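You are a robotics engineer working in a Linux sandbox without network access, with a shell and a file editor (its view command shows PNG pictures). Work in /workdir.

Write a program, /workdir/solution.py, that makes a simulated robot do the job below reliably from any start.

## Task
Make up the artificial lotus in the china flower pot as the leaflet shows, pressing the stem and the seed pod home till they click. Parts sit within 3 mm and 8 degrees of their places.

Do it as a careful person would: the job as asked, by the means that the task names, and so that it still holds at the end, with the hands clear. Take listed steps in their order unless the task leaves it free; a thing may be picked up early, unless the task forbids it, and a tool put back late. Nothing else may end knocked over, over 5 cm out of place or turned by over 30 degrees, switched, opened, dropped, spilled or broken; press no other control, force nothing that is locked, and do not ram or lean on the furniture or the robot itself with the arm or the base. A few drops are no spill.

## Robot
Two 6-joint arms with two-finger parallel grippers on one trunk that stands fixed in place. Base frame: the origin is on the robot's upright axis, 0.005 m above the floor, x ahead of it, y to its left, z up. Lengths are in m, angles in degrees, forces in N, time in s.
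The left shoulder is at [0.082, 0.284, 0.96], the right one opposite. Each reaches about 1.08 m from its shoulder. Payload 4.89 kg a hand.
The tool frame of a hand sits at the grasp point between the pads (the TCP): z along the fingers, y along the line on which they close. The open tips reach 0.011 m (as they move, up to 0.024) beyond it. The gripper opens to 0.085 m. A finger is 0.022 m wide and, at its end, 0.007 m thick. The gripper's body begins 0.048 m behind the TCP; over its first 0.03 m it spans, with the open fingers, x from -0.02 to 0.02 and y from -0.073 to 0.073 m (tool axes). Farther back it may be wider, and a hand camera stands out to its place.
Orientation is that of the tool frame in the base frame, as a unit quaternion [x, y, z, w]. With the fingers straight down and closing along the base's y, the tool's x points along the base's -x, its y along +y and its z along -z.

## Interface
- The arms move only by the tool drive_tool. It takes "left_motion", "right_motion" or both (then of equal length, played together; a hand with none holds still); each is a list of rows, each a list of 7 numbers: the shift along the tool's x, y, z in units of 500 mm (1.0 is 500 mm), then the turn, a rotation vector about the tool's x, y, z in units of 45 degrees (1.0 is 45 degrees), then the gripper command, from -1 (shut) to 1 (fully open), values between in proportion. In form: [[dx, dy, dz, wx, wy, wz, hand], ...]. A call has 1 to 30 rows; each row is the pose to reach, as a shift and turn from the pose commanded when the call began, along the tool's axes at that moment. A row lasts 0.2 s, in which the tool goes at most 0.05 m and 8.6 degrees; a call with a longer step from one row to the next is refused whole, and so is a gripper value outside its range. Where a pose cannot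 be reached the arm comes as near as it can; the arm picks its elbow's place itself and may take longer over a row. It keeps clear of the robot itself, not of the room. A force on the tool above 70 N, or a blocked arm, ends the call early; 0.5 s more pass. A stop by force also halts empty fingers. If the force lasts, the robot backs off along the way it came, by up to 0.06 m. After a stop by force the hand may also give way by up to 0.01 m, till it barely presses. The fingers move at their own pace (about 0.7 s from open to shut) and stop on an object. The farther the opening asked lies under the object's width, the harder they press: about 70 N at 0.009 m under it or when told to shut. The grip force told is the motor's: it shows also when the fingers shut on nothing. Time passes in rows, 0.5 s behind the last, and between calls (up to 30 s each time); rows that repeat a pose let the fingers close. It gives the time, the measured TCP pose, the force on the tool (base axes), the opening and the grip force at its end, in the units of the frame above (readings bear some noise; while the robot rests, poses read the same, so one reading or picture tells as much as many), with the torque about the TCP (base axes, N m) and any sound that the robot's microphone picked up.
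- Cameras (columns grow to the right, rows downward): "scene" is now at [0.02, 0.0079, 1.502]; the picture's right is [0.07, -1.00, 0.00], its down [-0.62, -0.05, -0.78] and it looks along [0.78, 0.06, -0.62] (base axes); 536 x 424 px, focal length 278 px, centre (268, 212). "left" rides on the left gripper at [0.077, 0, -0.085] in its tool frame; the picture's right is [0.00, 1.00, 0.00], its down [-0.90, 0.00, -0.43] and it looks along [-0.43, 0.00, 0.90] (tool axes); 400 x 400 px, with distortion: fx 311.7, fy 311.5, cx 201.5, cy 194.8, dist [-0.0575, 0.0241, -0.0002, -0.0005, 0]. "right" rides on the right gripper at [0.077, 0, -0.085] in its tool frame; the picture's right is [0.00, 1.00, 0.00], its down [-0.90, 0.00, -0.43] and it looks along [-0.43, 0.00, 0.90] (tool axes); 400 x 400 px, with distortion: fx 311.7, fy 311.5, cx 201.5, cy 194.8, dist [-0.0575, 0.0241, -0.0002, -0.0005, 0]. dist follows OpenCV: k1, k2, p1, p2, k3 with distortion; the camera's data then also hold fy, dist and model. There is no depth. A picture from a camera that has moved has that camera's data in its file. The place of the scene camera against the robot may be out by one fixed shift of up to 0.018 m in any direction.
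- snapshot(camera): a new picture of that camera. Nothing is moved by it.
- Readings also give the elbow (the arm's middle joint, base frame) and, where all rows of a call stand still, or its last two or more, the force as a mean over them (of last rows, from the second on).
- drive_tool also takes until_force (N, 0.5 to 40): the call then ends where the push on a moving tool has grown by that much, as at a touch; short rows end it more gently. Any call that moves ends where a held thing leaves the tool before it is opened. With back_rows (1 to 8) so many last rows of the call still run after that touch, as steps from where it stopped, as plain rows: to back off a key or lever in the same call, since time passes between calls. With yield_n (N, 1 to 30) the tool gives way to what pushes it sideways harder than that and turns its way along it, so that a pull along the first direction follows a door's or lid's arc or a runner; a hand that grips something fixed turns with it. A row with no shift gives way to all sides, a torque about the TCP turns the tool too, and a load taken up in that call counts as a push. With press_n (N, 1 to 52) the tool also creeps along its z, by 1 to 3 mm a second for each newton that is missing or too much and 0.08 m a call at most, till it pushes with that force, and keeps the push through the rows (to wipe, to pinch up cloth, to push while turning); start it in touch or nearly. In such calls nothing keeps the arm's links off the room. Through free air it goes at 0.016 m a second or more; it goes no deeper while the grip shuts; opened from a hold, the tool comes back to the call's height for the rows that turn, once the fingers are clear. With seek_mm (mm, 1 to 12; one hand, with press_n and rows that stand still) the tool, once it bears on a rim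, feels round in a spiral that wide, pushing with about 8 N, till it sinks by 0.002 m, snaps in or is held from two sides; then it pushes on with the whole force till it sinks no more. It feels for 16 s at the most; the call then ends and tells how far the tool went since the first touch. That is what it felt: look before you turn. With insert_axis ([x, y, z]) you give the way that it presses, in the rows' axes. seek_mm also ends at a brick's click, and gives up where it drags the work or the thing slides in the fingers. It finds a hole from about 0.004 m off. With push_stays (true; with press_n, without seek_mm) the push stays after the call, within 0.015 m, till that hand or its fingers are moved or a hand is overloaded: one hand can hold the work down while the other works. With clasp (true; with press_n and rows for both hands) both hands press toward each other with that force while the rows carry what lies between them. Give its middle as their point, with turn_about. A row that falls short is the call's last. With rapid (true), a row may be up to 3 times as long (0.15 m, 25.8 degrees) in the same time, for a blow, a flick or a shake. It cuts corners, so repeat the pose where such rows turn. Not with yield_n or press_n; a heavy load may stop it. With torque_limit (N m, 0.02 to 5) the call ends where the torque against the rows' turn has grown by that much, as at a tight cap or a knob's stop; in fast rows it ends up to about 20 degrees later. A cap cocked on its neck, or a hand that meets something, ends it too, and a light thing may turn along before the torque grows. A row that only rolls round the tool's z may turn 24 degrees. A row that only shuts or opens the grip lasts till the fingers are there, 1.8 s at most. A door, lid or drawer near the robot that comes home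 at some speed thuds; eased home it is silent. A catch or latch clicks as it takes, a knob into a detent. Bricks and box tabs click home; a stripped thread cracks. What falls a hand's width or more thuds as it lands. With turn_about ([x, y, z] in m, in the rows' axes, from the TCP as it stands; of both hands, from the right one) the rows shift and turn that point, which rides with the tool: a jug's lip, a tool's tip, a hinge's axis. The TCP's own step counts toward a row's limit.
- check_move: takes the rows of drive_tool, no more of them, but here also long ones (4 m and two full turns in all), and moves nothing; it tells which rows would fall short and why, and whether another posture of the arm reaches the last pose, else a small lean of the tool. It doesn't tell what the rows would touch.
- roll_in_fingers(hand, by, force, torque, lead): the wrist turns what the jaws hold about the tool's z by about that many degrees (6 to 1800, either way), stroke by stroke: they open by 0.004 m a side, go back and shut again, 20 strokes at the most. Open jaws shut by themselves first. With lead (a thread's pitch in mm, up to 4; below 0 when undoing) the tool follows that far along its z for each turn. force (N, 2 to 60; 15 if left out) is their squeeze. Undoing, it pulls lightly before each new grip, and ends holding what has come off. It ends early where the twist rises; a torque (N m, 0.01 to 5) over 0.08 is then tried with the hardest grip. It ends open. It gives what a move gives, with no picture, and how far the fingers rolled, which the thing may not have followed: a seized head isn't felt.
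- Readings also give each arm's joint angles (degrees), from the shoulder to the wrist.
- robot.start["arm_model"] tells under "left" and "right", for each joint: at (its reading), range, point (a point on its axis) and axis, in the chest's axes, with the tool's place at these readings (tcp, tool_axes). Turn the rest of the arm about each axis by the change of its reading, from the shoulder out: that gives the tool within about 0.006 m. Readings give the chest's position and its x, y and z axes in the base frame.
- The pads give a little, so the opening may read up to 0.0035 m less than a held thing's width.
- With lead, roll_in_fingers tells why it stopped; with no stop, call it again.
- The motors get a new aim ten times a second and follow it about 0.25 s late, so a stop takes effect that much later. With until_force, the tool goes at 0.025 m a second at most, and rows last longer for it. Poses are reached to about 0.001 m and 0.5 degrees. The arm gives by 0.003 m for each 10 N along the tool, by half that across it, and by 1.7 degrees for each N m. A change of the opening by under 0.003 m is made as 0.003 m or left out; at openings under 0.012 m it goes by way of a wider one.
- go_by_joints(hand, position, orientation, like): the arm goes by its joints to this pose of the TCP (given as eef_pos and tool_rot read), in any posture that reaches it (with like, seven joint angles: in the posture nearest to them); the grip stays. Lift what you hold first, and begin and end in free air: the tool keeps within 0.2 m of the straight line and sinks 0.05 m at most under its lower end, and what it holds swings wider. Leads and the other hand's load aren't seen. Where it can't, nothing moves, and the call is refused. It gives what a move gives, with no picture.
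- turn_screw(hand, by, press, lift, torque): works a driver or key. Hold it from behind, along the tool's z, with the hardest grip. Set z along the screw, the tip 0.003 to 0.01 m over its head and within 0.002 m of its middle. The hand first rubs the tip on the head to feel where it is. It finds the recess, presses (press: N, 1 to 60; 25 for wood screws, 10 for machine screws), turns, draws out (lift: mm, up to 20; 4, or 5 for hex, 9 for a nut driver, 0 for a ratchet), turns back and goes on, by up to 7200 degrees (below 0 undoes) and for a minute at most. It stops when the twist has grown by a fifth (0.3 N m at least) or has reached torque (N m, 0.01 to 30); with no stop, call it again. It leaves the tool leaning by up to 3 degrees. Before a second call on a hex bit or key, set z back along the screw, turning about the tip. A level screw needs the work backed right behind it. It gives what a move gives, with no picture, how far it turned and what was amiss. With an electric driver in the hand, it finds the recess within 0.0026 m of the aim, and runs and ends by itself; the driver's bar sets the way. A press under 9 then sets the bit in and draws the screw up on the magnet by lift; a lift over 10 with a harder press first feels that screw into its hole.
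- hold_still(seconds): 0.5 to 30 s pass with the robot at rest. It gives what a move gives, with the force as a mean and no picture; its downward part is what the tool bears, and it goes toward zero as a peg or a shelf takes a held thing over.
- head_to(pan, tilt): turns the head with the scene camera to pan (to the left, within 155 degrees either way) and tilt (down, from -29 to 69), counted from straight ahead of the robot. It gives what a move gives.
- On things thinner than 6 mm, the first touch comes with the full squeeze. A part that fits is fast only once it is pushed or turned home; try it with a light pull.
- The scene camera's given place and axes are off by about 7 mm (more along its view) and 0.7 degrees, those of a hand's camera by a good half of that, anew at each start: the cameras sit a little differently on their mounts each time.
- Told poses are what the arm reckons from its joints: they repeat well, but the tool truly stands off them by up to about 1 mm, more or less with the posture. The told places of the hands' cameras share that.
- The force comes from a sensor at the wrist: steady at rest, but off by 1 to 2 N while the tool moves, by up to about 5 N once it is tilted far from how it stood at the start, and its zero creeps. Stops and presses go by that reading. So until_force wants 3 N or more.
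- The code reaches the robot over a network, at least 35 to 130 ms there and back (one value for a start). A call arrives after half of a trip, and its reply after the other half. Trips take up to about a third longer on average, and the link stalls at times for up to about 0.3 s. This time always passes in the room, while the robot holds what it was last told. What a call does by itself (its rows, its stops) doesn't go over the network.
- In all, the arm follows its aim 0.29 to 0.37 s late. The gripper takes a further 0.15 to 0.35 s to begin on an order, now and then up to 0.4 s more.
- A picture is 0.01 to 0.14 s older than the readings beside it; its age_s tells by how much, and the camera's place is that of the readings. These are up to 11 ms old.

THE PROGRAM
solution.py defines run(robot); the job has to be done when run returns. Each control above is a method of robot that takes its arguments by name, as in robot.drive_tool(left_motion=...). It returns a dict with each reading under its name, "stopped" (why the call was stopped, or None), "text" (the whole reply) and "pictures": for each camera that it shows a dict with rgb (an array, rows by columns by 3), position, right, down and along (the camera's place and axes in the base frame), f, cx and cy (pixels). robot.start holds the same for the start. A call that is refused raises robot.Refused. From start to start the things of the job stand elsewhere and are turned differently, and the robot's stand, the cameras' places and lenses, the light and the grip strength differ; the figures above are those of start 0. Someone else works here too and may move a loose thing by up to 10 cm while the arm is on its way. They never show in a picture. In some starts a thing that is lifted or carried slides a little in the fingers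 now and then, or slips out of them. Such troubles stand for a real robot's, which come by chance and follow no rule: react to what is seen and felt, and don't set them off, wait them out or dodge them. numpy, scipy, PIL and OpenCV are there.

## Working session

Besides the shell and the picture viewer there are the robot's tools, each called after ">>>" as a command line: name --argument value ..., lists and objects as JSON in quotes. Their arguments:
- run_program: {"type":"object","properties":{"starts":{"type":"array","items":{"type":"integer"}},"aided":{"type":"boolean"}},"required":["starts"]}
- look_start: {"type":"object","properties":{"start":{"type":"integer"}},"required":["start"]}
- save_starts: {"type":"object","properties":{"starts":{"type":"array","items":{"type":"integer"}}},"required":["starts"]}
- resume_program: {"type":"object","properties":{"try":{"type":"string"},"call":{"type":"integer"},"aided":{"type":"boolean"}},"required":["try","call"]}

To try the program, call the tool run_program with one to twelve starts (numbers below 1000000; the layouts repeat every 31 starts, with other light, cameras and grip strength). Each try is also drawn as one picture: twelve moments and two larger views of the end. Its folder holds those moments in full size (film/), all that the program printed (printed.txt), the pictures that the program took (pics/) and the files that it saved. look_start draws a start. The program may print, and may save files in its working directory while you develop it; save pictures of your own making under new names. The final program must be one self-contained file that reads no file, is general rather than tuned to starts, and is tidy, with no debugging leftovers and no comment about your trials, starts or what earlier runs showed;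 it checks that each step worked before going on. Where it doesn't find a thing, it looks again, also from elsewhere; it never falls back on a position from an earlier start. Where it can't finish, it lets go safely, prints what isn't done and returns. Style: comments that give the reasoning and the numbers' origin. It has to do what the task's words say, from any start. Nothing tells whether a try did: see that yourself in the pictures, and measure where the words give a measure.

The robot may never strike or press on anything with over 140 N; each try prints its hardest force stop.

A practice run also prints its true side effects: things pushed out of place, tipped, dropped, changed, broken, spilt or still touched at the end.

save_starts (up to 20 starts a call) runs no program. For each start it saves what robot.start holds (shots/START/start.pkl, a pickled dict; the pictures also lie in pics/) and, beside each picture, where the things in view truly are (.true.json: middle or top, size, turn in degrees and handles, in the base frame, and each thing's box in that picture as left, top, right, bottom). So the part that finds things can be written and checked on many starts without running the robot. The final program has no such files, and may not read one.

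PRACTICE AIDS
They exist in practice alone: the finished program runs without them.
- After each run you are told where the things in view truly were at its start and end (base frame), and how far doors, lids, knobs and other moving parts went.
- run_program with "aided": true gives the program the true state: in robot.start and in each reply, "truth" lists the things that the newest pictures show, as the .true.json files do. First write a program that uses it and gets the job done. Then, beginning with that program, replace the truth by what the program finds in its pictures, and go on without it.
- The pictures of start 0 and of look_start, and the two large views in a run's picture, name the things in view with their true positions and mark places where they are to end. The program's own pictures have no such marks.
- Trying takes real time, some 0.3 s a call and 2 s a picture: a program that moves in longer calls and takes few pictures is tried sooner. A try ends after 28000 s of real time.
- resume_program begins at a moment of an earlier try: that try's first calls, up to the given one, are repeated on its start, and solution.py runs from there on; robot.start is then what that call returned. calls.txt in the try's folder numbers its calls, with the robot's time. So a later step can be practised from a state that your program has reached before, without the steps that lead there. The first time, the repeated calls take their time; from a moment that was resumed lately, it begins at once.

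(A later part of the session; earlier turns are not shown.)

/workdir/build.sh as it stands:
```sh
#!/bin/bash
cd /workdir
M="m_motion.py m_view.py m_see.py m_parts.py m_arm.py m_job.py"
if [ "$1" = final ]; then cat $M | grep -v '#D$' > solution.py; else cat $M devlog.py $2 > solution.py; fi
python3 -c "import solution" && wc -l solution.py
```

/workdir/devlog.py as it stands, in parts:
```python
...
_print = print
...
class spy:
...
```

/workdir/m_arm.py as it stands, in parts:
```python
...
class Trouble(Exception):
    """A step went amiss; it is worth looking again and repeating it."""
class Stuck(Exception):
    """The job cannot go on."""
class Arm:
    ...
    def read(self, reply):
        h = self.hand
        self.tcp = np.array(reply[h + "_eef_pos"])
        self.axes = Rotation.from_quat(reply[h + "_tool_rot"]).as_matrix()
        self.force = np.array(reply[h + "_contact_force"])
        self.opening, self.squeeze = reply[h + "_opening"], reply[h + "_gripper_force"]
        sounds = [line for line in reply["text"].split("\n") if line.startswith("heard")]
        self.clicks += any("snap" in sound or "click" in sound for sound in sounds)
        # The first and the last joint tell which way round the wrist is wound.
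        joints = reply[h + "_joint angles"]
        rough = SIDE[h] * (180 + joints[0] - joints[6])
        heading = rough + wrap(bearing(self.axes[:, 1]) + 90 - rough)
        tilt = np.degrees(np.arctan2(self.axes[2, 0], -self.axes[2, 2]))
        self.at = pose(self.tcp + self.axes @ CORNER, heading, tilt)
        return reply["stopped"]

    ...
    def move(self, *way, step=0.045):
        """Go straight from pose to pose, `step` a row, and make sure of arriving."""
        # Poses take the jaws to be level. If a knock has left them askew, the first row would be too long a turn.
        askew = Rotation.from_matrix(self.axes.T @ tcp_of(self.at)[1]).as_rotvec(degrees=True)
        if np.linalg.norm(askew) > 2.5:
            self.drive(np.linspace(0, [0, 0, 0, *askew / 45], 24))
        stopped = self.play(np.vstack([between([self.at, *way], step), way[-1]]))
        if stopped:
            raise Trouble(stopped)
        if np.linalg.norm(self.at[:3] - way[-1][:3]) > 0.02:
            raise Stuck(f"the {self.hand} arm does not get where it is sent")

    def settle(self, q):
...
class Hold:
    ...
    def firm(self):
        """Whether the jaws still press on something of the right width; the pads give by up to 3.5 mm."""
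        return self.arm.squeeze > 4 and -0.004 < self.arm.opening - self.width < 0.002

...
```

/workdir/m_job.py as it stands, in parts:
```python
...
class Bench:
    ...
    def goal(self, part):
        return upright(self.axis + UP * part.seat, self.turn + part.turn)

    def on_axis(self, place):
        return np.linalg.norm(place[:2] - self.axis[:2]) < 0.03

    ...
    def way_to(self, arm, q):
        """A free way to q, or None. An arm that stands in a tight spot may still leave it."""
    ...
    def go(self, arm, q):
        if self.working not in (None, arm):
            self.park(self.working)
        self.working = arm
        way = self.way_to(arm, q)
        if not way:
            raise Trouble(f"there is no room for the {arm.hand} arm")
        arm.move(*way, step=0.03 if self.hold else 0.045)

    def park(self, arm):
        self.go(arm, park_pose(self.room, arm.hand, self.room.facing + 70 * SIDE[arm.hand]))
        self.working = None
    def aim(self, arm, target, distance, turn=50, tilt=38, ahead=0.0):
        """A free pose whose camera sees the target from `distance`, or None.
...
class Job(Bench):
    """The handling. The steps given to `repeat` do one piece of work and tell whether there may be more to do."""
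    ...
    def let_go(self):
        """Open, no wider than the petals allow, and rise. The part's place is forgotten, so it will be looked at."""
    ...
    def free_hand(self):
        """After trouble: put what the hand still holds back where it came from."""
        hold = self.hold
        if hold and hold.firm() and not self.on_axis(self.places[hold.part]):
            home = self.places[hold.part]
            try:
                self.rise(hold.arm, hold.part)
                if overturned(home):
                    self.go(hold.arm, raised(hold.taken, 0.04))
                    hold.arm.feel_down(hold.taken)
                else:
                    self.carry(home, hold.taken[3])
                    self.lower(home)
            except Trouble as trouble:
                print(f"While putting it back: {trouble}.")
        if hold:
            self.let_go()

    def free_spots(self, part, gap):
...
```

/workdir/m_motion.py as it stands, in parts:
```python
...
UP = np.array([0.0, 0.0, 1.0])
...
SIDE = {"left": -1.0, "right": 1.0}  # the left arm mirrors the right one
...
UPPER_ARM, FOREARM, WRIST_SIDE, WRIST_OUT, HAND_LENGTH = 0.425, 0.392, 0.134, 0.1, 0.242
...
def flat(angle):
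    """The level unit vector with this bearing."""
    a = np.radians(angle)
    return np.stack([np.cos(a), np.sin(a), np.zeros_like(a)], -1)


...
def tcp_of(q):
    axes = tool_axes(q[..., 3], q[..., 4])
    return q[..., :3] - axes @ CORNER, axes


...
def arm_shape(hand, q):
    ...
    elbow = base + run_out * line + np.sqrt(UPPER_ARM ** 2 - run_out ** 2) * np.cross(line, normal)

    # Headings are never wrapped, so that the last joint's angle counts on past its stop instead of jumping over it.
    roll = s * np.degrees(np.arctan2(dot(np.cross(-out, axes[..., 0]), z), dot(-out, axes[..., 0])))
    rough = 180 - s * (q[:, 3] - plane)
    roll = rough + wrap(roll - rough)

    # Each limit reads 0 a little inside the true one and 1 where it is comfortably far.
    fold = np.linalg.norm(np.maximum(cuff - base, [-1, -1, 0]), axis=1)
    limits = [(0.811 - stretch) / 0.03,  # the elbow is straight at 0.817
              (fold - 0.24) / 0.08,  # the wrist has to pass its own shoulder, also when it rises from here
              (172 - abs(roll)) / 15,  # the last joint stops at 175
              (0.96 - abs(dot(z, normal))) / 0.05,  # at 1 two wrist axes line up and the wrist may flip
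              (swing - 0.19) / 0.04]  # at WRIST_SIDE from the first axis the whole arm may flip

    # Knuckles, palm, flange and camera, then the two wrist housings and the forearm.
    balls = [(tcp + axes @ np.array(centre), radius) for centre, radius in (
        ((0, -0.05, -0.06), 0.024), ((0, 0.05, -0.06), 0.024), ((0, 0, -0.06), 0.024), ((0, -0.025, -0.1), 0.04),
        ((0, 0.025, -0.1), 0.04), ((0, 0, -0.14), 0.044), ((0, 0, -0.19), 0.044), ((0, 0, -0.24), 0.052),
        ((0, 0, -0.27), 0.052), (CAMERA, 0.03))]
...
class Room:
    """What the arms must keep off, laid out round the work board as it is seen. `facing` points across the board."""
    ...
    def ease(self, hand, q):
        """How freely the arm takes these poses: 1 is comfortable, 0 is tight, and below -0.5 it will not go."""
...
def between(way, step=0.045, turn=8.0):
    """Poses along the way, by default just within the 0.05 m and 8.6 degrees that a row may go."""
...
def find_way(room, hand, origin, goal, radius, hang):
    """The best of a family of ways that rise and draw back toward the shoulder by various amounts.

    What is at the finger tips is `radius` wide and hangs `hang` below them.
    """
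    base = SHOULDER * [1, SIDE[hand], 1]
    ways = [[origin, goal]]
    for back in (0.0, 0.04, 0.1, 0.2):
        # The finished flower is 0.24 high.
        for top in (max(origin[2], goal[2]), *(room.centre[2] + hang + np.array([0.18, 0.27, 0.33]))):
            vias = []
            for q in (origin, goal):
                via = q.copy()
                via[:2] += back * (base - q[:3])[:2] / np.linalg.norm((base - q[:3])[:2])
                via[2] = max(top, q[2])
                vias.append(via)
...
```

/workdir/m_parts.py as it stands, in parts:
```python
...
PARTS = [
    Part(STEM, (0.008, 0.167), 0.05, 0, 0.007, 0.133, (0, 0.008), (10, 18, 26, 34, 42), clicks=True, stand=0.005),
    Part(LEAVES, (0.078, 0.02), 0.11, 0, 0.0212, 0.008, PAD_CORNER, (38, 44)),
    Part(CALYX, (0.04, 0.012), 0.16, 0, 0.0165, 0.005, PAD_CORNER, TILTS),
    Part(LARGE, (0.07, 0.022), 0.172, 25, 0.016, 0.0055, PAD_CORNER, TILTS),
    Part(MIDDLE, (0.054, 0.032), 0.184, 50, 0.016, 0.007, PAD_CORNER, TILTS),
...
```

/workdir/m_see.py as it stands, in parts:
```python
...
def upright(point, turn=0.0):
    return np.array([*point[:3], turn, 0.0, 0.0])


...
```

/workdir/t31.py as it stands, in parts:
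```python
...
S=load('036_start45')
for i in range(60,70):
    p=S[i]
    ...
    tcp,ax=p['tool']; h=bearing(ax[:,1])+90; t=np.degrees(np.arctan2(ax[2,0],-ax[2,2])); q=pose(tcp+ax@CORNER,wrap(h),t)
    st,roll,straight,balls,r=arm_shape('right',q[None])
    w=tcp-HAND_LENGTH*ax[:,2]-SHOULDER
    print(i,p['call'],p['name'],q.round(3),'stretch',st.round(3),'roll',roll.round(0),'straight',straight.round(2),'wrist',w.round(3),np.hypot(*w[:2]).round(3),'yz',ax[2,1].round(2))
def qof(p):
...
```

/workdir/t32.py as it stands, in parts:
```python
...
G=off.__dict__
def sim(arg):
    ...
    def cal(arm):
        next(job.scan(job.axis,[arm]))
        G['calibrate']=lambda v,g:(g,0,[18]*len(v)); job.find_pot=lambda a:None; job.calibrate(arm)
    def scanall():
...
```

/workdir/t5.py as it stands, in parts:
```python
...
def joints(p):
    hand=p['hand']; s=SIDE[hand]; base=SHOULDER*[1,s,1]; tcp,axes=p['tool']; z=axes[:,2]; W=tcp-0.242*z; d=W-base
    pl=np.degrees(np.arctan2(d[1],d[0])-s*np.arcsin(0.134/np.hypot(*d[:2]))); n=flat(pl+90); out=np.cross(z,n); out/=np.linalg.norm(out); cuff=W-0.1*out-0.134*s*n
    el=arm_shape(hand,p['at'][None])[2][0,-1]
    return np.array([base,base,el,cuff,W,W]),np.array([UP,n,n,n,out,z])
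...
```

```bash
                D('relocate ' + part.name, hand=plan.arm.hand, ease=plan.ease, to=self.room.local(spot[:3]) * 1000)  #D
                self.take(part, plan)
                self.carry(spot, plan.seated[3])
                if not self.lower(spot):
                    raise Trouble(f"the {part.name} could not be set down")
                self.let_go()
                return True
        return False

    def fit(self, part):
        """Put the part on its seat or, if it is on the stem already, turn it to its place there."""
        plan = self.plan(part, self.places[part], self.goal(part))
        D('plan ' + part.name, hand=plan.arm.hand, ease=plan.ease, turn=SIDE[plan.arm.hand] * (plan.grip[3] - self.room.facing), tilt=plan.grip[4], swing=plan.seated[3] - plan.grip[3])  #D
        if plan.ease < -0.15:
            raise Stuck(f"the {part.name} is out of reach")
        if self.on_axis(plan.grip):
            self.take(part, plan)
            seated = self.lower(self.goal(part))
        else:
            self.locate_axis(plan.arm, self.door(part, plan.seated))
            before = self.scene()
            self.take(part, plan)
            for _ in range(2):
                self.carry(self.goal(part), plan.seated[3])
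                if self.pot_moved(before):
                    raise Trouble("the pot has been moved")
                seated = self.lower(self.goal(part))
                if seated:
                    break
        if not seated:
            raise Trouble(f"the {part.name} will not go on")
        if part.shape is STEM:  # it would lean if it were let go before the click
            self.press(plan.arm, self.hold.clicks)
        self.let_go()

    def sits_right(self, part):
        """Whether the part was seen on its seat.

        On the stem a part cannot be 3 mm aside, so the distance only has to tell a seated part from one that hangs.
        The turn is held to a third of the 8 degrees allowed, as later parts may jog it.
        """
        if part in self.clicked or part.shape is STEM:
            return part in self.clicked
        error = self.places[part] - self.goal(part)
        return np.linalg.norm(error[:3]) < 0.005 and abs(wrap(error[3], part.shape.period)) < 2.5

    def advance(self):
        """Do what the next part needs. The pod is pressed only once it is seen to sit right: the click is final."""
        part = PARTS[len(self.fitted)]
        self.know(part)
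        if not self.sits_right(part):
            if not self.set_out(part):
                self.fit(part)
        elif part.clicks and part not in self.clicked:
            self.press_from_above(part)
        else:
            self.fitted.append(part)
            del self.places[part]
        return part not in self.fitted

    def straighten_leaves(self):
        """The loose collar can swing round when the stem is jogged. If it has, lead a leaf back between the fingers."""
        off = self.leaves_turn()
        if abs(off) < 3.5:
            return False
        self.set_posts(fitted=PARTS[:1])
        # A leaf is widest, 52 mm, at 48 mm from the stem. The fingers leave it 1.5 mm of play, which an overshoot of
        # 2.5 degrees makes up for. They come in along the leaf, flat enough to pass under the blossom.
        options, hub = [], self.goal(PARTS[1])[:3] + UP * 0.004
        for arm in self.arms:
            for tilt in (58, 66):
                rough = self.room.facing + 90 * SIDE[arm.hand]
                first, last = rough + wrap(self.turn - rough, 180) + np.array([off, -2.5 * np.sign(off)])
                way = [(0.15, first), *((0.048, heading) for heading in np.linspace(first, last, 7)), (0.15, last)]
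                way = np.array([pose(hub - radius * flat(heading), heading, tilt) for radius, heading in way])
                merit = min(self.room.ease(arm.hand, way).min(), 0.5) + 0.1 * (arm is self.working)
                options.append(((arm, way), merit))
        arm, way = best_of(options)[0]
        D('straighten', hand=arm.hand, off=off)  #D
        arm.jaws = 0.072
        self.go(arm, way[0])
        arm.move(way[1], step=0.012)
        arm.set_jaws(0.0535)
        arm.move(*way[2:-1], step=0.002)
        arm.set_jaws(0.072)
        arm.move(way[-1], step=0.012)
        return True

    def retire(self):
        if self.working:
            self.park(self.working)

    def repeat(self, step, *arguments):
        """Call the step, each time with empty hands, until it has nothing more to do. Tells whether it got there."""
        for _ in range(10):
            try:
                self.free_hand()
                if not step(*arguments):
                    return True
            except Trouble as trouble:
                print(f"Looking again: {trouble}.")
        return False

    def work(self):
        self.find_room()
        for arm in self.arms:
            self.park(arm)
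        for arm in self.arms:
            if not self.repeat(self.calibrate, arm):
                raise Stuck(f"the {arm.hand} camera could not be calibrated")
        for part in PARTS:
            self.repeat(self.know, part)
        self.refine_room()
        for part in PARTS:  # move now what the growing flower would put out of reach
            self.repeat(self.set_out, part)
        for _ in range(2 * len(PARTS)):  # a ring that turns after it was fitted takes another round
            if not self.repeat(self.advance):
                break
            straight = len(self.fitted) < 3 or self.repeat(self.straighten_leaves)
            if self.fitted == PARTS:
                print("The lotus is made up." if straight else "All parts are on, but the leaves may be askew.")
                return
        raise Stuck(f"the {PARTS[len(self.fitted)].name} could not be fitted")


def run(robot):
    robot = spy(robot)  #D
    job = Job(robot)
    try:
        job.work()
    except (Stuck, Trouble) as reason:
        print(f"Stopped: {reason}. Not fitted: {', '.join(part.name for part in PARTS if part not in job.fitted)}.")
    try:
        if not job.repeat(job.retire):
            raise Stuck("the way is not free")
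    except Stuck as reason:
        print(f"The hands are not drawn clear: {reason}.")
E
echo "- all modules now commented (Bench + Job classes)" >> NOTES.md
./build.sh final; awk 'length>120{print FILENAME": "FNR}' solution.py; python3 -m pyflakes solution.py 2>&1 | head; grep -n -i -E "trial|start|earlier run" solution.py; ./build.sh
```

```text
1658 solution.py
python3.13: No module named pyflakes
788:        self.read(robot.start)
797:        sounds = [line for line in reply["text"].split("\n") if line.startswith("heard")]
1043:        view = View(self.robot.start["pictures"]["scene"])
1750 solution.py
```

>>> run_program --starts '[45]' --aided true

```text
start 45: the program ran to its end; ended at 174 s after 107 calls; force stops 0; side effects: lotus stem is still touched; picture: runs/037_start45/film.png
truly, at the start (base frame, m): china flower pot middle [0.583, -0.441, 0.791], turned -127.0 degrees; leaf collar middle [0.703, -0.194, 0.763], turned -119.0 degrees; lotus calyx middle [0.731, -0.421, 0.759], turned -127.0 degrees; large petal ring middle [0.477, -0.687, 0.765], turned -127.0 degrees; middle petal ring middle [0.446, -0.529, 0.769], turned -127.0 degrees; small petal ring middle [0.603, -0.596, 0.771], turned -127.0 degrees; lotus stem middle [0.788, -0.321, 0.842], turned -127.0 degrees; lotus seed pod middle [0.614, -0.302, 0.767], turned -127.0 degrees; dark grey work board middle [0.599, -0.454, 0.764], turned -127.0 degrees; lotus leaflet middle [0.796, -0.68, 0.877], turned -128.0 degrees
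truly, at the end (base frame, m): china flower pot middle [0.79, -0.321, 0.821], turned -127.0 degrees; leaf collar middle [0.703, -0.194, 0.763], turned -119.0 degrees; lotus calyx middle [0.731, -0.421, 0.759], turned -127.0 degrees; large petal ring middle [0.477, -0.687, 0.765], turned -127.0 degrees; middle petal ring middle [0.447, -0.529, 0.769], turned -127.0 degrees; small petal ring middle [0.603, -0.596, 0.771], turned -127.0 degrees; lotus stem middle [0.79, -0.321, 0.917], turned -128.0 degrees; lotus seed pod middle [0.614, -0.302, 0.767], turned -127.0 degrees; dark grey work board middle [0.599, -0.454, 0.764], turned -127.0 degrees; lotus leaflet middle [0.796, -0.68, 0.877], turned -128.0 degrees; teal pyjama shorts middle [0.679, -0.488, 0.645], its own corners (two of the hem, then the upper outer ends) [[0.686, -0.092, 0.648], [0.297, -0.593, 0.648], [0.748, -0.793, 0.649], [0.989, -0.482, 0.653]], the middle of its top edge [0.87, -0.637, 0.644], 100% lying open; pressing board middle [0.681, -0.489, 0.639], turned -128.0 degrees
END stem:0.0/0 leaf :215.0/8 calyx:231.1/0 large:526.5/20 middl:458.0/1 small:408.7/-15 seed :305.1/0 NOTES ['103 the right arm does not get where it is s', '107 the right arm does not get where it is s']
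```

```bash
cd /workdir && tail -12 runs/037_start45/log.txt | cut -c1-170; tail -20 runs/037_start45/forces.txt | cut -c1-140; awk '$1>=90 && $1<=99' runs/036_start45/forces.txt | cut -c1-140
```

```text
67/31 plan stem    hand=right ease=0.88 turn=55.00 tilt=10.00 swing=0.00
73/34 axis by pot  [0.4 -0.7 1.0 0.0 0.0 0.0] t0 q0.99 
80/38 hover stem [0.2 -1.0 0.4 0.0 0.0 0.0] t0 q0.78 
86/38 grip stem [0.2 -1.0 0.4 0.0 0.0 0.0] t0 q0.00  o=6.70 sq=48.50 off=[-0.2 -0.3 0.1]
89/39 held stem [0.8 -0.3 0.9 0.0 0.1 -0.4] t0 q0.90 was [-0.3 -0.5 -0.3 0.0 -0.0 -0.0] t0
91/40 scene    best=0.99 here=0.99
96/40 down    h=1.69
102/40 pressed    clicks=1 h=[-0.5 -0.2 -1.5] f=[-3.0 0.3 45.0]
Stopped: the right arm does not get where it is sent. Not fitted: stem, leaf collar, calyx, large petal ring, middle petal ring, small petal ring, seed pod.
106/41 held stem [-10.8 -2.6 3.1 0.0 -0.7 4.0] t0 q0.62 was [0.6 -0.1 1.5 0.0 0.3 -0.2] t0
The hands are not drawn clear: the right arm does not get where it is sent.
END stem:0.0/0 leaf :215.0/8 calyx:231.1/0 large:526.5/20 middl:458.0/1 small:408.7/-15 seed :305.1/0
85 take/pick/feel_down at=[780.3 -324.7 873.7] f=[-0.4 0.3 0.9] m=[-4.0 -2.0 3.0] o=21.3 
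86 take/pick/grasp/set_jaws at=[780.3 -324.7 873.9] f=[-0.8 0.2 0.3] m=[-3.0 -12.0 2.0] o=6.7 
87 fit/take/move at=[779.8 -324.2 960.4] f=[-0.1 0.5 -0.3] m=[-6.0 -4.0 0.0] o=6.7 
88 carry/go/move at=[687.8 -379.0 1000.2] f=[-0.2 0.6 0.1] m=[-7.0 -2.0 -1.0] o=6.7 
90 carry/go/move at=[575.6 -444.0 1000.4] f=[0.0 0.6 -0.1] m=[-8.0 -2.0 0.0] o=6.7 
92 fit/lower/move at=[575.5 -444.6 946.6] f=[-0.1 0.3 0.7] m=[-5.0 -1.0 2.0] o=6.7 
93 lower/settle/move at=[574.6 -443.9 946.6] f=[0.1 0.2 0.5] m=[-2.0 3.0 3.0] o=6.7 
94 lower/settle/move at=[575.4 -444.5 945.4] f=[-0.8 -0.3 0.3] m=[3.0 -11.0 4.0] o=6.7 
95 lower/settle/move at=[574.9 -443.9 946.6] f=[-0.4 0.1 0.4] m=[-2.0 -5.0 4.0] o=6.7 
96 fit/lower/feel_down at=[575.4 -444.4 919.6] f=[-0.8 0.1 0.9] m=[-3.0 -12.0 2.0] o=6.7 STOP
97 fit/press/move at=[575.6 -444.4 919.5] f=[-1.4 0.4 7.4] m=[-1.0 -4.0 1.0] o=6.7 
98 fit/press/move at=[575.3 -444.1 919.4] f=[-1.2 1.6 16.7] m=[6.0 6.0 0.0] o=6.7 
99 fit/press/move at=[575.6 -444.2 919.4] f=[-1.7 -0.2 22.9] m=[-3.0 17.0 2.0] o=6.7 
100 fit/press/move at=[575.5 -444.2 919.3] f=[-2.6 0.1 32.0] m=[0.0 13.0 2.0] o=6.7 
101 fit/press/move at=[575.3 -444.7 919.2] f=[-3.0 0.6 38.7] m=[6.0 19.0 4.0] o=6.7 
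102 fit/press/move at=[574.9 -444.6 918.2] f=[-3.8 0.4 45.9] m=[0.0 28.0 3.0] o=6.7 
103 fit/press/move at=[574.7 -444.4 918.2] f=[2.4 -1.1 0.1] m=[-15.0 -31.0 2.0] o=6.7 
104 free_hand/rise/move at=[574.7 -445.0 1000.9] f=[0.1 0.1 -16.8] m=[-4.0 -1.0 0.0] o=6.7 
105 carry/go/move at=[779.9 -323.2 960.8] f=[-0.7 -0.3 -16.1] m=[2.0 -9.0 3.0] o=6.7 
107 free_hand/lower/move at=[781.9 -323.7 947.9] f=[-9.7 3.4 68.7] m=[16.0 78.0 5.0] o=6.7 
90 fit/press/move at=[575.7 -444.5 919.9] f=[-0.9 0.5 7.8] m=[0.0 4.0 2.0] o=6.7 
91 fit/press/move at=[576.0 -444.6 919.9] f=[-2.1 0.9 17.0] m=[5.0 15.0 3.0] o=6.7 
92 fit/press/move at=[575.9 -444.7 919.8] f=[-0.7 1.4 22.7] m=[-8.0 4.0 1.0] o=6.7 
93 fit/press/move at=[575.7 -444.3 919.8] f=[-1.1 0.4 31.2] m=[-6.0 11.0 1.0] o=6.7 
94 fit/press/move at=[575.5 -444.6 919.7] f=[-2.3 1.0 37.5] m=[-6.0 14.0 1.0] o=6.7 
95 fit/press/move at=[575.2 -444.1 918.7] f=[-3.1 0.6 44.8] m=[2.0 27.0 3.0] o=6.7 
96 fit/press/move at=[574.8 -444.2 918.8] f=[5.0 0.5 -0.9] m=[-19.0 -41.0 3.0] o=6.7 
97 advance/fit/let_go/set_jaws at=[575.1 -444.1 918.8] f=[0.0 0.2 0.7] m=[-1.0 1.0 3.0] o=16.7 
98 let_go/rise/move at=[573.9 -444.3 1000.5] f=[0.0 0.1 -0.4] m=[-2.0 -2.0 1.0] o=16.7 
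99 survey/go/move at=[550.5 -520.2 1000.8] f=[-0.4 0.6 0.1] m=[-6.0 -7.0 0.0] o=30.0 
```

```bash
cd /workdir && python3 - <<'E'
s=open('m_arm.py').read()
s=s.replace('''        if np.linalg.norm(self.at[:3] - way[-1][:3]) > 0.02:
            raise Stuck(f"the {self.hand} arm does not get where it is sent")
''','')
s=s.replace("`step` a row, and make sure of arriving.","`step` a row. Being stopped on the way is trouble.")
open('m_arm.py','w').write(s)
s=open('m_job.py').read()
s=s.replace('''        arm.move(*way, step=0.03 if self.hold else 0.045)
''','''        arm.move(*way, step=0.03 if self.hold else 0.045)
        if np.linalg.norm(arm.at[:3] - q[:3]) > 0.02:  # far more than the arm's error: it is in another posture
            raise Stuck(f"the {arm.hand} arm does not get where it is sent")
''')
s=s.replace('''        """After trouble: put what the hand still holds back where it came from."""
        hold = self.hold
        if hold and hold.firm() and not self.on_axis(self.places[hold.part]):
            home = self.places[hold.part]
            try:''','''        """After trouble: put what the hand still holds back where it came from, unless it is at its seat."""
        hold = self.hold
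        if not hold:
            return
        home = self.places[hold.part]
        at_seat = np.linalg.norm((hold.place - self.goal(hold.part))[:3]) < 0.012
        if hold.firm() and not at_seat and not self.on_axis(home):
            try:''')
s=s.replace('''        if hold:
            self.let_go()
''','''        self.let_go()
''')
open('m_job.py','w').write(s)
E
./build.sh
```

```text
1752 solution.py
```

>>> run_program --starts '[45,37,39]' --aided true

```text
start 45: the program ran to its end; ended at 334 s after 211 calls; force stops 0; side effects: none; picture: runs/038_start45/film.png
truly, at the start (base frame, m): china flower pot middle [0.583, -0.441, 0.791], turned -127.0 degrees; leaf collar middle [0.703, -0.194, 0.763], turned -119.0 degrees; lotus calyx middle [0.731, -0.421, 0.759], turned -127.0 degrees; large petal ring middle [0.477, -0.687, 0.765], turned -127.0 degrees; middle petal ring middle [0.446, -0.529, 0.769], turned -127.0 degrees; small petal ring middle [0.603, -0.596, 0.771], turned -127.0 degrees; lotus stem middle [0.788, -0.321, 0.842], turned -127.0 degrees; lotus seed pod middle [0.614, -0.302, 0.767], turned -127.0 degrees; dark grey work board middle [0.599, -0.454, 0.764], turned -127.0 degrees; lotus leaflet middle [0.796, -0.68, 0.877], turned -128.0 degrees
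truly, at the end (base frame, m): china flower pot middle [0.583, -0.441, 0.791], turned -127.0 degrees; leaf collar middle [0.582, -0.441, 0.873], turned -128.0 degrees; lotus calyx middle [0.58, -0.444, 0.919], turned -129.0 degrees; large petal ring middle [0.477, -0.687, 0.765], turned -127.0 degrees; middle petal ring middle [0.446, -0.529, 0.769], turned -127.0 degrees; small petal ring middle [0.603, -0.596, 0.771], turned -127.0 degrees; lotus stem middle [0.583, -0.441, 0.887], turned -127.0 degrees; lotus seed pod middle [0.614, -0.302, 0.767], turned -127.0 degrees; dark grey work board middle [0.599, -0.454, 0.764], turned -127.0 degrees; lotus leaflet middle [0.796, -0.68, 0.877], turned -128.0 degrees
END stem:0.0/0 leaf :1.0/-1 calyx:0.7/-2 large:318.3/20 middl:244.1/1 small:250.7/-15 seed :252.1/0 NOTES ['80 the stem is not where it was seen', '174 the calyx is not where it was seen', '210 the right arm does not get where it is s']

start 37: the program ran to its end; ended at 611 s after 371 calls; force stops 0; side effects: none; picture: runs/038_start37/film.png
truly, at the start (base frame, m): china flower pot middle [0.728, 0.174, 0.787], turned -81.0 degrees; leaf collar middle [0.632, 0.432, 0.759], turned -73.0 degrees; lotus calyx middle [0.815, 0.296, 0.756], turned -81.0 degrees; large petal ring middle [0.893, -0.149, 0.761], turned -148.0 degrees; middle petal ring middle [0.697, 0.015, 0.766], turned -81.0 degrees; small petal ring middle [0.854, 0.083, 0.767], turned -81.0 degrees; lotus stem middle [0.783, 0.405, 0.838], turned -81.0 degrees; lotus seed pod middle [0.648, 0.293, 0.764], turned -81.0 degrees
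truly, at the end (base frame, m): china flower pot middle [0.728, 0.174, 0.787], turned -81.0 degrees; leaf collar middle [0.727, 0.174, 0.869], turned -81.0 degrees; large petal ring middle [0.728, 0.173, 0.933], turned -146.0 degrees; middle petal ring middle [0.728, 0.171, 0.949], turned -82.0 degrees; small petal ring middle [0.728, 0.174, 0.962], turned -66.0 degrees; lotus stem middle [0.728, 0.174, 0.883], turned -81.0 degrees; lotus seed pod middle [0.728, 0.174, 0.972], turned -81.0 degrees; dark grey work board middle [0.748, 0.177, 0.76], turned -81.0 degrees
END stem:0.0/0 leaf :1.0/0 calyx:0.6/-1 large:1.4/0 middl:1.1/0 small:1.0/0 seed :0.0/0 NOTES []

start 39: the program ran to its end; ended at 525 s after 335 calls; force stops 0; side effects: none; picture: runs/038_start39/film.png
truly, at the start (base frame, m): china flower pot middle [0.67, 0.4, 0.778], turned -51.0 degrees; leaf collar middle [0.457, 0.575, 0.75], turned -43.0 degrees; lotus calyx middle [0.684, 0.548, 0.746], turned -51.0 degrees; large petal ring middle [0.965, 0.216, 0.752], turned 139.0 degrees; middle petal ring middle [0.723, 0.246, 0.756], turned -51.0 degrees; small petal ring middle [0.824, 0.383, 0.758], turned -51.0 degrees; lotus stem middle [0.601, 0.627, 0.829], turned -51.0 degrees; lotus seed pod middle [0.541, 0.463, 0.754], turned -51.0 degrees; dark grey work board middle [0.685, 0.412, 0.751], turned -51.0 degrees
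truly, at the end (base frame, m): china flower pot middle [0.67, 0.4, 0.778], turned -51.0 degrees; leaf collar middle [0.669, 0.4, 0.86], turned -51.0 degrees; large petal ring middle [0.67, 0.4, 0.923], turned 154.0 degrees; middle petal ring middle [0.672, 0.397, 0.94], turned -53.0 degrees; small petal ring middle [0.669, 0.4, 0.953], turned -36.0 degrees; lotus stem middle [0.67, 0.4, 0.874], turned -50.0 degrees; lotus seed pod middle [0.67, 0.4, 0.963], turned -51.0 degrees; dark grey work board middle [0.685, 0.412, 0.751], turned -51.0 degrees
END stem:0.0/1 leaf :1.0/0 calyx:1.1/-1 large:0.0/0 middl:1.0/-1 small:1.0/0 seed :1.0/0 NOTES []
```

```bash
cd /workdir && tail -32 runs/038_start45/log.txt | cut -c1-150 | grep -v held; tail -6 runs/038_start45/forces.txt | cut -c1-140; sed -i "s/036_start45/038_start45/; s/range(60,70)/range(len(S)-3,len(S))/; s/st,roll,straight,balls,r=arm_shape('right',q\[None\])/arm_shape('right',q[None])/; s/'stretch',st.round(3),'roll',roll.round(0),'straight',straight.round(2)/np.ravel(__import__('off').LIM)/" t31.py; head -10 t31.py | head -9 > t34.py; python3 t34.py
```

```text
104/47 scene    best=0.99 here=0.99
109/47 down    h=1.80
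115/47 pressed    clicks=1 h=[-0.2 -0.3 -1.3] f=[-2.7 -2.1 43.7]
124/50 CHECK stem [-0.1 -0.8 0.3 0.0 0.0 0.0] t0 q0.91  off=[-0.2 0.2 -0.4] turn=-1.23
124/50 plan leaf collar    hand=right ease=0.53 turn=65.00 tilt=38.00 swing=-8.04
130/53 axis by pot  [0.3 -0.8 1.2 0.0 0.0 0.0] t0 q0.85 
130/53 axis by tip stem [-0.2 -0.7 0.8 0.0 0.0 0.0] t0 q0.94 
133/55 hover leaf c [0.7 -1.1 1.0 -0.4 0.0 0.0] t0 q1.00 
135/56 close leaf c [0.9 -1.2 1.1 -0.4 0.0 0.0] t0 q1.00 
141/56 grip leaf c [0.9 -1.2 1.1 -0.4 0.0 0.0] t0 q0.00  o=20.00 sq=19.20 off=[-0.3 0.1 -0.6]
144/57 scene    best=0.99 here=0.99
157/58 down    h=0.14
165/61 CHECK leaf c [0.6 -0.9 1.1 0.4 0.0 0.0] t0 q0.83  off=[-0.2 -0.2 0.4] turn=-0.19
165/61 plan calyx    hand=right ease=0.79 turn=155.00 tilt=38.00 swing=-0.19
171/64 axis by leaf collar  [-0.6 -0.3 0.7 0.0 0.0 0.0] t0 q0.81 
171/64 axis by tip stem [-0.1 -0.6 0.8 0.0 0.0 0.0] t0 q0.87 
174/66 hover calyx [0.2 -0.1 1.1 -0.4 0.0 0.0] t0 q1.00 
Looking again: the calyx is not where it was seen.
174/66 plan calyx    hand=right ease=0.59 turn=135.00 tilt=38.00 swing=-0.10
180/69 axis by leaf collar  [-0.6 -0.3 0.5 0.0 0.0 0.0] t0 q0.88 
180/69 axis by tip stem [-0.0 -0.4 0.5 0.0 0.0 0.0] t0 q0.74 
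183/71 hover calyx [0.4 -0.2 1.1 -0.3 0.0 0.0] t0 q1.00 
185/72 close calyx [0.2 -0.3 1.1 -0.4 0.0 0.0] t0 q0.96 
191/72 grip calyx [0.2 -0.3 1.1 -0.4 0.0 0.0] t0 q0.00  o=15.90 sq=27.50 off=[0.5 -0.3 -0.8]
194/73 scene    best=0.99 here=0.99
201/74 down    h=-1.33
209/77 CHECK calyx [0.3 -0.4 0.7 0.1 0.0 0.0] t0 q0.80  off=[-0.3 -0.1 0.0] turn=-1.44
Stopped: the right arm does not get where it is sent. Not fitted: large petal ring, middle petal ring, small petal ring, seed pod.
END stem:0.0/0 leaf :1.0/-1 calyx:0.7/-2 large:318.3/20 middl:244.1/1 small:250.7/-15 seed :252.1/0
203 let_go/rise/move at=[583.0 -442.6 1000.2] f=[1.3 0.5 0.3] m=[-13.0 16.0 12.0] o=21.9 
204 survey/go/move at=[670.8 -511.4 1000.8] f=[1.8 0.7 0.9] m=[-19.0 21.0 16.0] o=30.0 
206 survey/go/move at=[516.4 -531.5 1000.7] f=[1.8 0.5 0.6] m=[-14.0 22.0 19.0] o=30.0 
208 view_from/go/move at=[583.0 -442.3 1001.1] f=[1.5 0.5 0.7] m=[-18.0 18.0 13.0] o=84.8 
210 view_from/go/move at=[341.5 -459.3 948.3] f=[1.1 1.5 1.5] m=[-29.0 20.0 2.0] o=84.8 
211 park/go/move at=[478.5 -613.6 1053.3] f=[-0.8 0.1 0.1] m=[-2.0 -10.0 2.0] o=84.8 
74 205 survey/find_on_stem [ 0.67 -0.51  1.   97.67 38.08] [ 5.38  5.12  8.61  9.79 12.19] wrist [ 0.63 -0.24  0.26] 0.678 yz -0.0
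75 207 survey/find_on_stem [ 0.52 -0.53  1.   97.28 37.79] [ 9.05  3.74  9.27 11.42  8.87] wrist [ 0.48 -0.27  0.26] 0.545 yz 0.0
76 209 view_from/survey [ 0.58 -0.44  1.   97.74 38.3 ] [8.51 3.95 8.55 9.61 9.55] wrist [ 0.54 -0.18  0.26] 0.572 yz 0.0
```

```bash
cd /workdir && cat > ex13.py <<'E'


def run(robot):
    np.set_printoptions(precision=2,suppress=True,linewidth=170)
    job = Job(spy(robot)); arm=job.arms[1]
    job.axis=np.array([.583,-.441,.7525]); job.turn=-127.; job.room=Room(job.axis+.02*flat(-37.),-37.); job.fitted=PARTS[:3]
    for p,xy in zip(PARTS[3:],[(0.477,-0.687),(0.446,-0.529),(0.603,-0.596),(0.614,-0.302)]): job.places[p]=upright([*xy,.7525])
    q=job.aim(arm, job.goal(PARTS[1])[:3]+UP*.015,.2,30,65,.13); way=job.way_to(arm,q)
    P=between([arm.at,*way]); job.room.ease('right',P); _print(np.c_[P,np.array(LIM).T][::2])
    tcp, axes = tcp_of(P[:30]); rows=np.c_[(tcp-arm.tcp)@arm.axes/.5,Rotation.from_matrix(arm.axes.T@axes).as_rotvec(degrees=True)/45,np.ones(len(tcp))].tolist()
    r=robot.check_move(right_motion=rows); _print({k:v for k,v in r.items()})
    r=robot.drive_tool(right_motion=rows); _print([l for l in r['text'].split('\n') if not l.startswith('left')])
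E
./build.sh dev ex13.py
```

```text
1764 solution.py
```

>>> resume_program --try "038_start45" --call 208

```text
start 45: the program ran to its end; ended at 330 s after 2 calls; force stops 0; side effects: none; picture: runs/039_start45/film.png
truly, at the start (base frame, m): china flower pot middle [0.583, -0.441, 0.791], turned -127.0 degrees; leaf collar middle [0.703, -0.194, 0.763], turned -119.0 degrees; lotus calyx middle [0.731, -0.421, 0.759], turned -127.0 degrees; large petal ring middle [0.477, -0.687, 0.765], turned -127.0 degrees; middle petal ring middle [0.446, -0.529, 0.769], turned -127.0 degrees; small petal ring middle [0.603, -0.596, 0.771], turned -127.0 degrees; lotus stem middle [0.788, -0.321, 0.842], turned -127.0 degrees; lotus seed pod middle [0.614, -0.302, 0.767], turned -127.0 degrees; dark grey work board middle [0.599, -0.454, 0.764], turned -127.0 degrees; lotus leaflet middle [0.796, -0.68, 0.877], turned -128.0 degrees
truly, at the end (base frame, m): china flower pot middle [0.583, -0.441, 0.791], turned -127.0 degrees; leaf collar middle [0.582, -0.441, 0.873], turned -128.0 degrees; lotus calyx middle [0.58, -0.444, 0.919], turned -129.0 degrees; middle petal ring middle [0.446, -0.529, 0.769], turned -127.0 degrees; lotus stem middle [0.583, -0.441, 0.887], turned -127.0 degrees; lotus seed pod middle [0.614, -0.302, 0.767], turned -127.0 degrees; dark grey work board middle [0.599, -0.454, 0.764], turned -127.0 degrees
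[[ 0.54 -0.44  1.   97.74 38.29  9.55  3.56  8.69  9.91  8.59]
 [ 0.46 -0.44  1.   97.74 38.29 11.49  2.83  9.04 10.72  6.69]
 [ 0.38 -0.43  1.   97.74 38.29 13.2   2.19  9.5  11.96  4.83]
 [ 0.37 -0.44  0.98 85.31 44.97 14.41  1.73  9.51 10.42  4.19]
 [ 0.36 -0.45  0.97 72.87 51.65 15.79  1.21  9.65  9.18  3.41]
 [ 0.34 -0.46  0.95 60.44 58.32 17.31  0.64  9.92  8.41  2.5 ]
 [ 0.33 -0.47  0.93 48.   65.   18.95  0.03 10.31  8.4   1.5 ]
 [ 0.4  -0.48  0.89 48.   65.   18.94  0.03  9.55  4.85  2.62]
 [ 0.46 -0.49  0.85 48.   65.   18.35  0.26  8.73  2.89  3.92]
 [ 0.53 -0.5   0.81 48.   65.   17.14  0.71  7.86  1.87  5.33]]
{'stopped': None, 'text': "right hand would fall short: row 12, 13, 14 (row 12: the arm would meet the robot's body; short by 0.009 m and 4.0 degrees; another posture of the arm reaches the last pose)", 'right hand would fall short': "row 12, 13, 14 (row 12: the arm would meet the robot's body; short by 0.009 m and 4.0 degrees; another posture of the arm reaches the last pose)", 'pictures': {}}
['time: 330.4', 'right_eef_pos: [0.334, -0.4724, 0.9683]', 'right_tool_rot: [0.759, 0.422, 0.433, -0.24]', 'right_contact_force: [1.6, 1.3, 1.5]', 'right_moment: [-0.28, 0.25, 0.08]', 'right_opening: 0.0848', 'right_gripper_force: 0.1', 'right_joint angles: [-82.8, -22.1, 0.0, 139.8, 65.1, 57.1, 22.4]', 'right_elbow: [0.047, -0.261, 1.3541]', "right hand out of reach, approached as far as the arm can: row 12 (row 12: the arm would meet the robot's body; short by 0.009 m and 4.0 degrees)", "right joints allow a turn about the tool's z of: [150.0, -190.0]", 'chest position: [0.0001, 0.0002, 0.9598]', 'chest axes: [[1.0, 0.0, 0.0], [0.0, 1.0, 0.0], [0.0, 0.0, 1.0]]', 'head pan, tilt: [-34.2, 48.1]']
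```

```bash
cd /workdir && python3 - <<'E'
s=open('m_motion.py').read()
s=s.replace('''    fold = np.linalg.norm(np.maximum(cuff - base, [-1, -1, 0]), axis=1)
    limits = [(0.811 - stretch) / 0.03,  # the elbow is straight at 0.817
              (fold - 0.24) / 0.08,  # the wrist has to pass its own shoulder, also when it rises from here
''','''    # Wrist and hand have to pass their own shoulder also when they rise from here, so being below it earns nothing.
    fold, tuck = (np.linalg.norm(np.maximum(apart, [-1, -1, 0]), axis=1)
                  for apart in (cuff - base, (tcp - base - WRIST_SIDE * s * normal) * [1, 1, 0.5]))
    limits = [(0.811 - stretch) / 0.03,  # the elbow is straight at 0.817
              (fold - 0.24) / 0.08,  # the wrist's housing would meet the shoulder's at about 0.15
              (tuck - 0.19) / 0.04,  # so would the open hand, or the upper arm that rises from there
''')
open('m_motion.py','w').write(s)
s=open('m_arm.py').read()
s=s.replace('''        joints = reply[h + "_joint angles"]
        rough = SIDE[h] * (180 + joints[0] - joints[6])
''','''        self.joints = reply[h + "_joint angles"]
        rough = SIDE[h] * (180 + self.joints[0] - self.joints[6])
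''')
open('m_arm.py','w').write(s)
s=open('m_job.py').read()
s=s.replace('''        if np.linalg.norm(arm.at[:3] - q[:3]) > 0.02:  # far more than the arm's error: it is in another posture
            raise Stuck(f"the {arm.hand} arm does not get where it is sent")
''','''        if np.linalg.norm(arm.at[:3] - q[:3]) > 0.02:
            raise Trouble(f"the {arm.hand} arm has fallen short")
''')
s=s.replace('''        self.working = arm
        way = self.way_to(arm, q)
''','''        self.working = arm
        if arm.joints[1] < -70:  # leaning that far back it has its elbow down, and the ways are not planned for that
            raise Stuck(f"the {arm.hand} arm has changed its posture")
        way = self.way_to(arm, q)
''')
open('m_job.py','w').write(s)
s=open('t32.py').read()
s=s.replace("G['calibrate']=","job.find=lambda *a:None; G['calibrate']=")
open('t32.py','w').write(s)
E
./build.sh; time OMP_NUM_THREADS=1 python3 t32.py "[(n,0) for n in range(31)]+[(n,3) for n in range(31)]" prep
```

```text
1757 solution.py
Still running in the background as job /tmp/bash_jobs.1000/8e265633c72f (pid 7977).
```

```bash
cat /tmp/bash_jobs.1000/8e265633c72f/stdout | cut -c1-200
```

```text
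1757 solution.py
0/0 leaves_turn/view_from3l:-0.4N
3/0 leaves_turn/view_from4r:-0.3N leaves_turn/view_from5r:-0.3N leaves_turn/view_from6r:-0.3N
4/0 leaves_turn/view_from3l:-0.2N leaves_turn/view_from7l:-0.2N
6/0 leaves_turn/view_from3l:-0.4N
7/0 leaves_turn/view_from3l:-0.3N leaves_turn/view_from7l:-0.3N
8/0 leaves_turn/view_from4l:-0.3N
10/0 leaves_turn/view_from3l:-0.3N
20/0 leaves_turn/view_from3l:-0.5N leaves_turn/view_from7l:-0.5N
22/0 leaves_turn/view_from3l:-0.3N leaves_turn/view_from4r:-0.5N leaves_turn/view_from5r:-0.5N leaves_turn/view_from6r:-0.5N leaves_turn/view_from7l:-0.3N
24/0 leaves_turn/view_from4r:-0.2N leaves_turn/view_from5r:-0.2N leaves_turn/view_from6r:-0.2N
27/0 reloc[ 0.28 -0.12]
0/3(large 0.33 0.04) leaves_turn/view_from3l:-0.4N
3/3(pot 0.05 0.01) reloc[0.16 0.08] leaves_turn/view_from4r:-0.3N leaves_turn/view_from5r:-0.3N leaves_turn/view_from6r:-0.3N leaves_turn/view_from7r:-0.3N
4/3(large 0.25 0.04) leaves_turn/view_from3l:-0.2N leaves_turn/view_from7l:-0.2N
7/3(leaf  -0.33 -0.09) leaves_turn/view_from3l:-0.3N leaves_turn/view_from7l:-0.3N
8/3(small 0.04 0.07) reloc[0.08 0.08] leaves_turn/view_from4l:-0.3N
9/3(pot 0.04 0.01) reloc[0.16 0.08]
12/3(pot 0.02 -0.12) leaves_turn/view_from4r:-0.2N leaves_turn/view_from7l:-0.3c
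13/3(pot -0.01 0.03) leaves_turn/view_from3l:-0.5N leaves_turn/view_from7l:-0.5N
19/3(pot 0.04 -0.06) leaves_turn/view_from6l:-0.3N
21/3(pot 0.00 0.04) reloc[-0.   -0.08] go/park3l:-0.5c attempt/straighten_leaves4l:-0.2c retire/park7l:-0.5c
22/3(pot -0.06 -0.06) reloc[-0.16 -0.  ] leaves_turn/view_from4r:-0.3N leaves_turn/view_from5r:-0.3N leaves_turn/view_from6r:-0.3N
23/3(pot -0.00 -0.08) leaves_turn/view_from4r:-0.4N leaves_turn/view_from5r:-0.4N
24/3(stem -0.16 0.05) leaves_turn/view_from4r:-0.2N leaves_turn/view_from5r:-0.2N leaves_turn/view_from6r:-0.2N
27/3(large 0.30 0.11) reloc[ 0.28 -0.08]
28/3(pot -0.04 -0.07) straighten_leaves/go3 !room for the right arm straighten_leaves/go4 !room for the right arm straighten_leaves/go5 !room for the right arm straighten_leaves/go6 !room for the righ
```

```bash
cd /workdir && sed -i 's/for back in (0.0, 0.04, 0.1, 0.2):/for back in (0.0, 0.04, 0.09, 0.14, 0.2):/' m_motion.py && ./build.sh
```

```text
1757 solution.py
```

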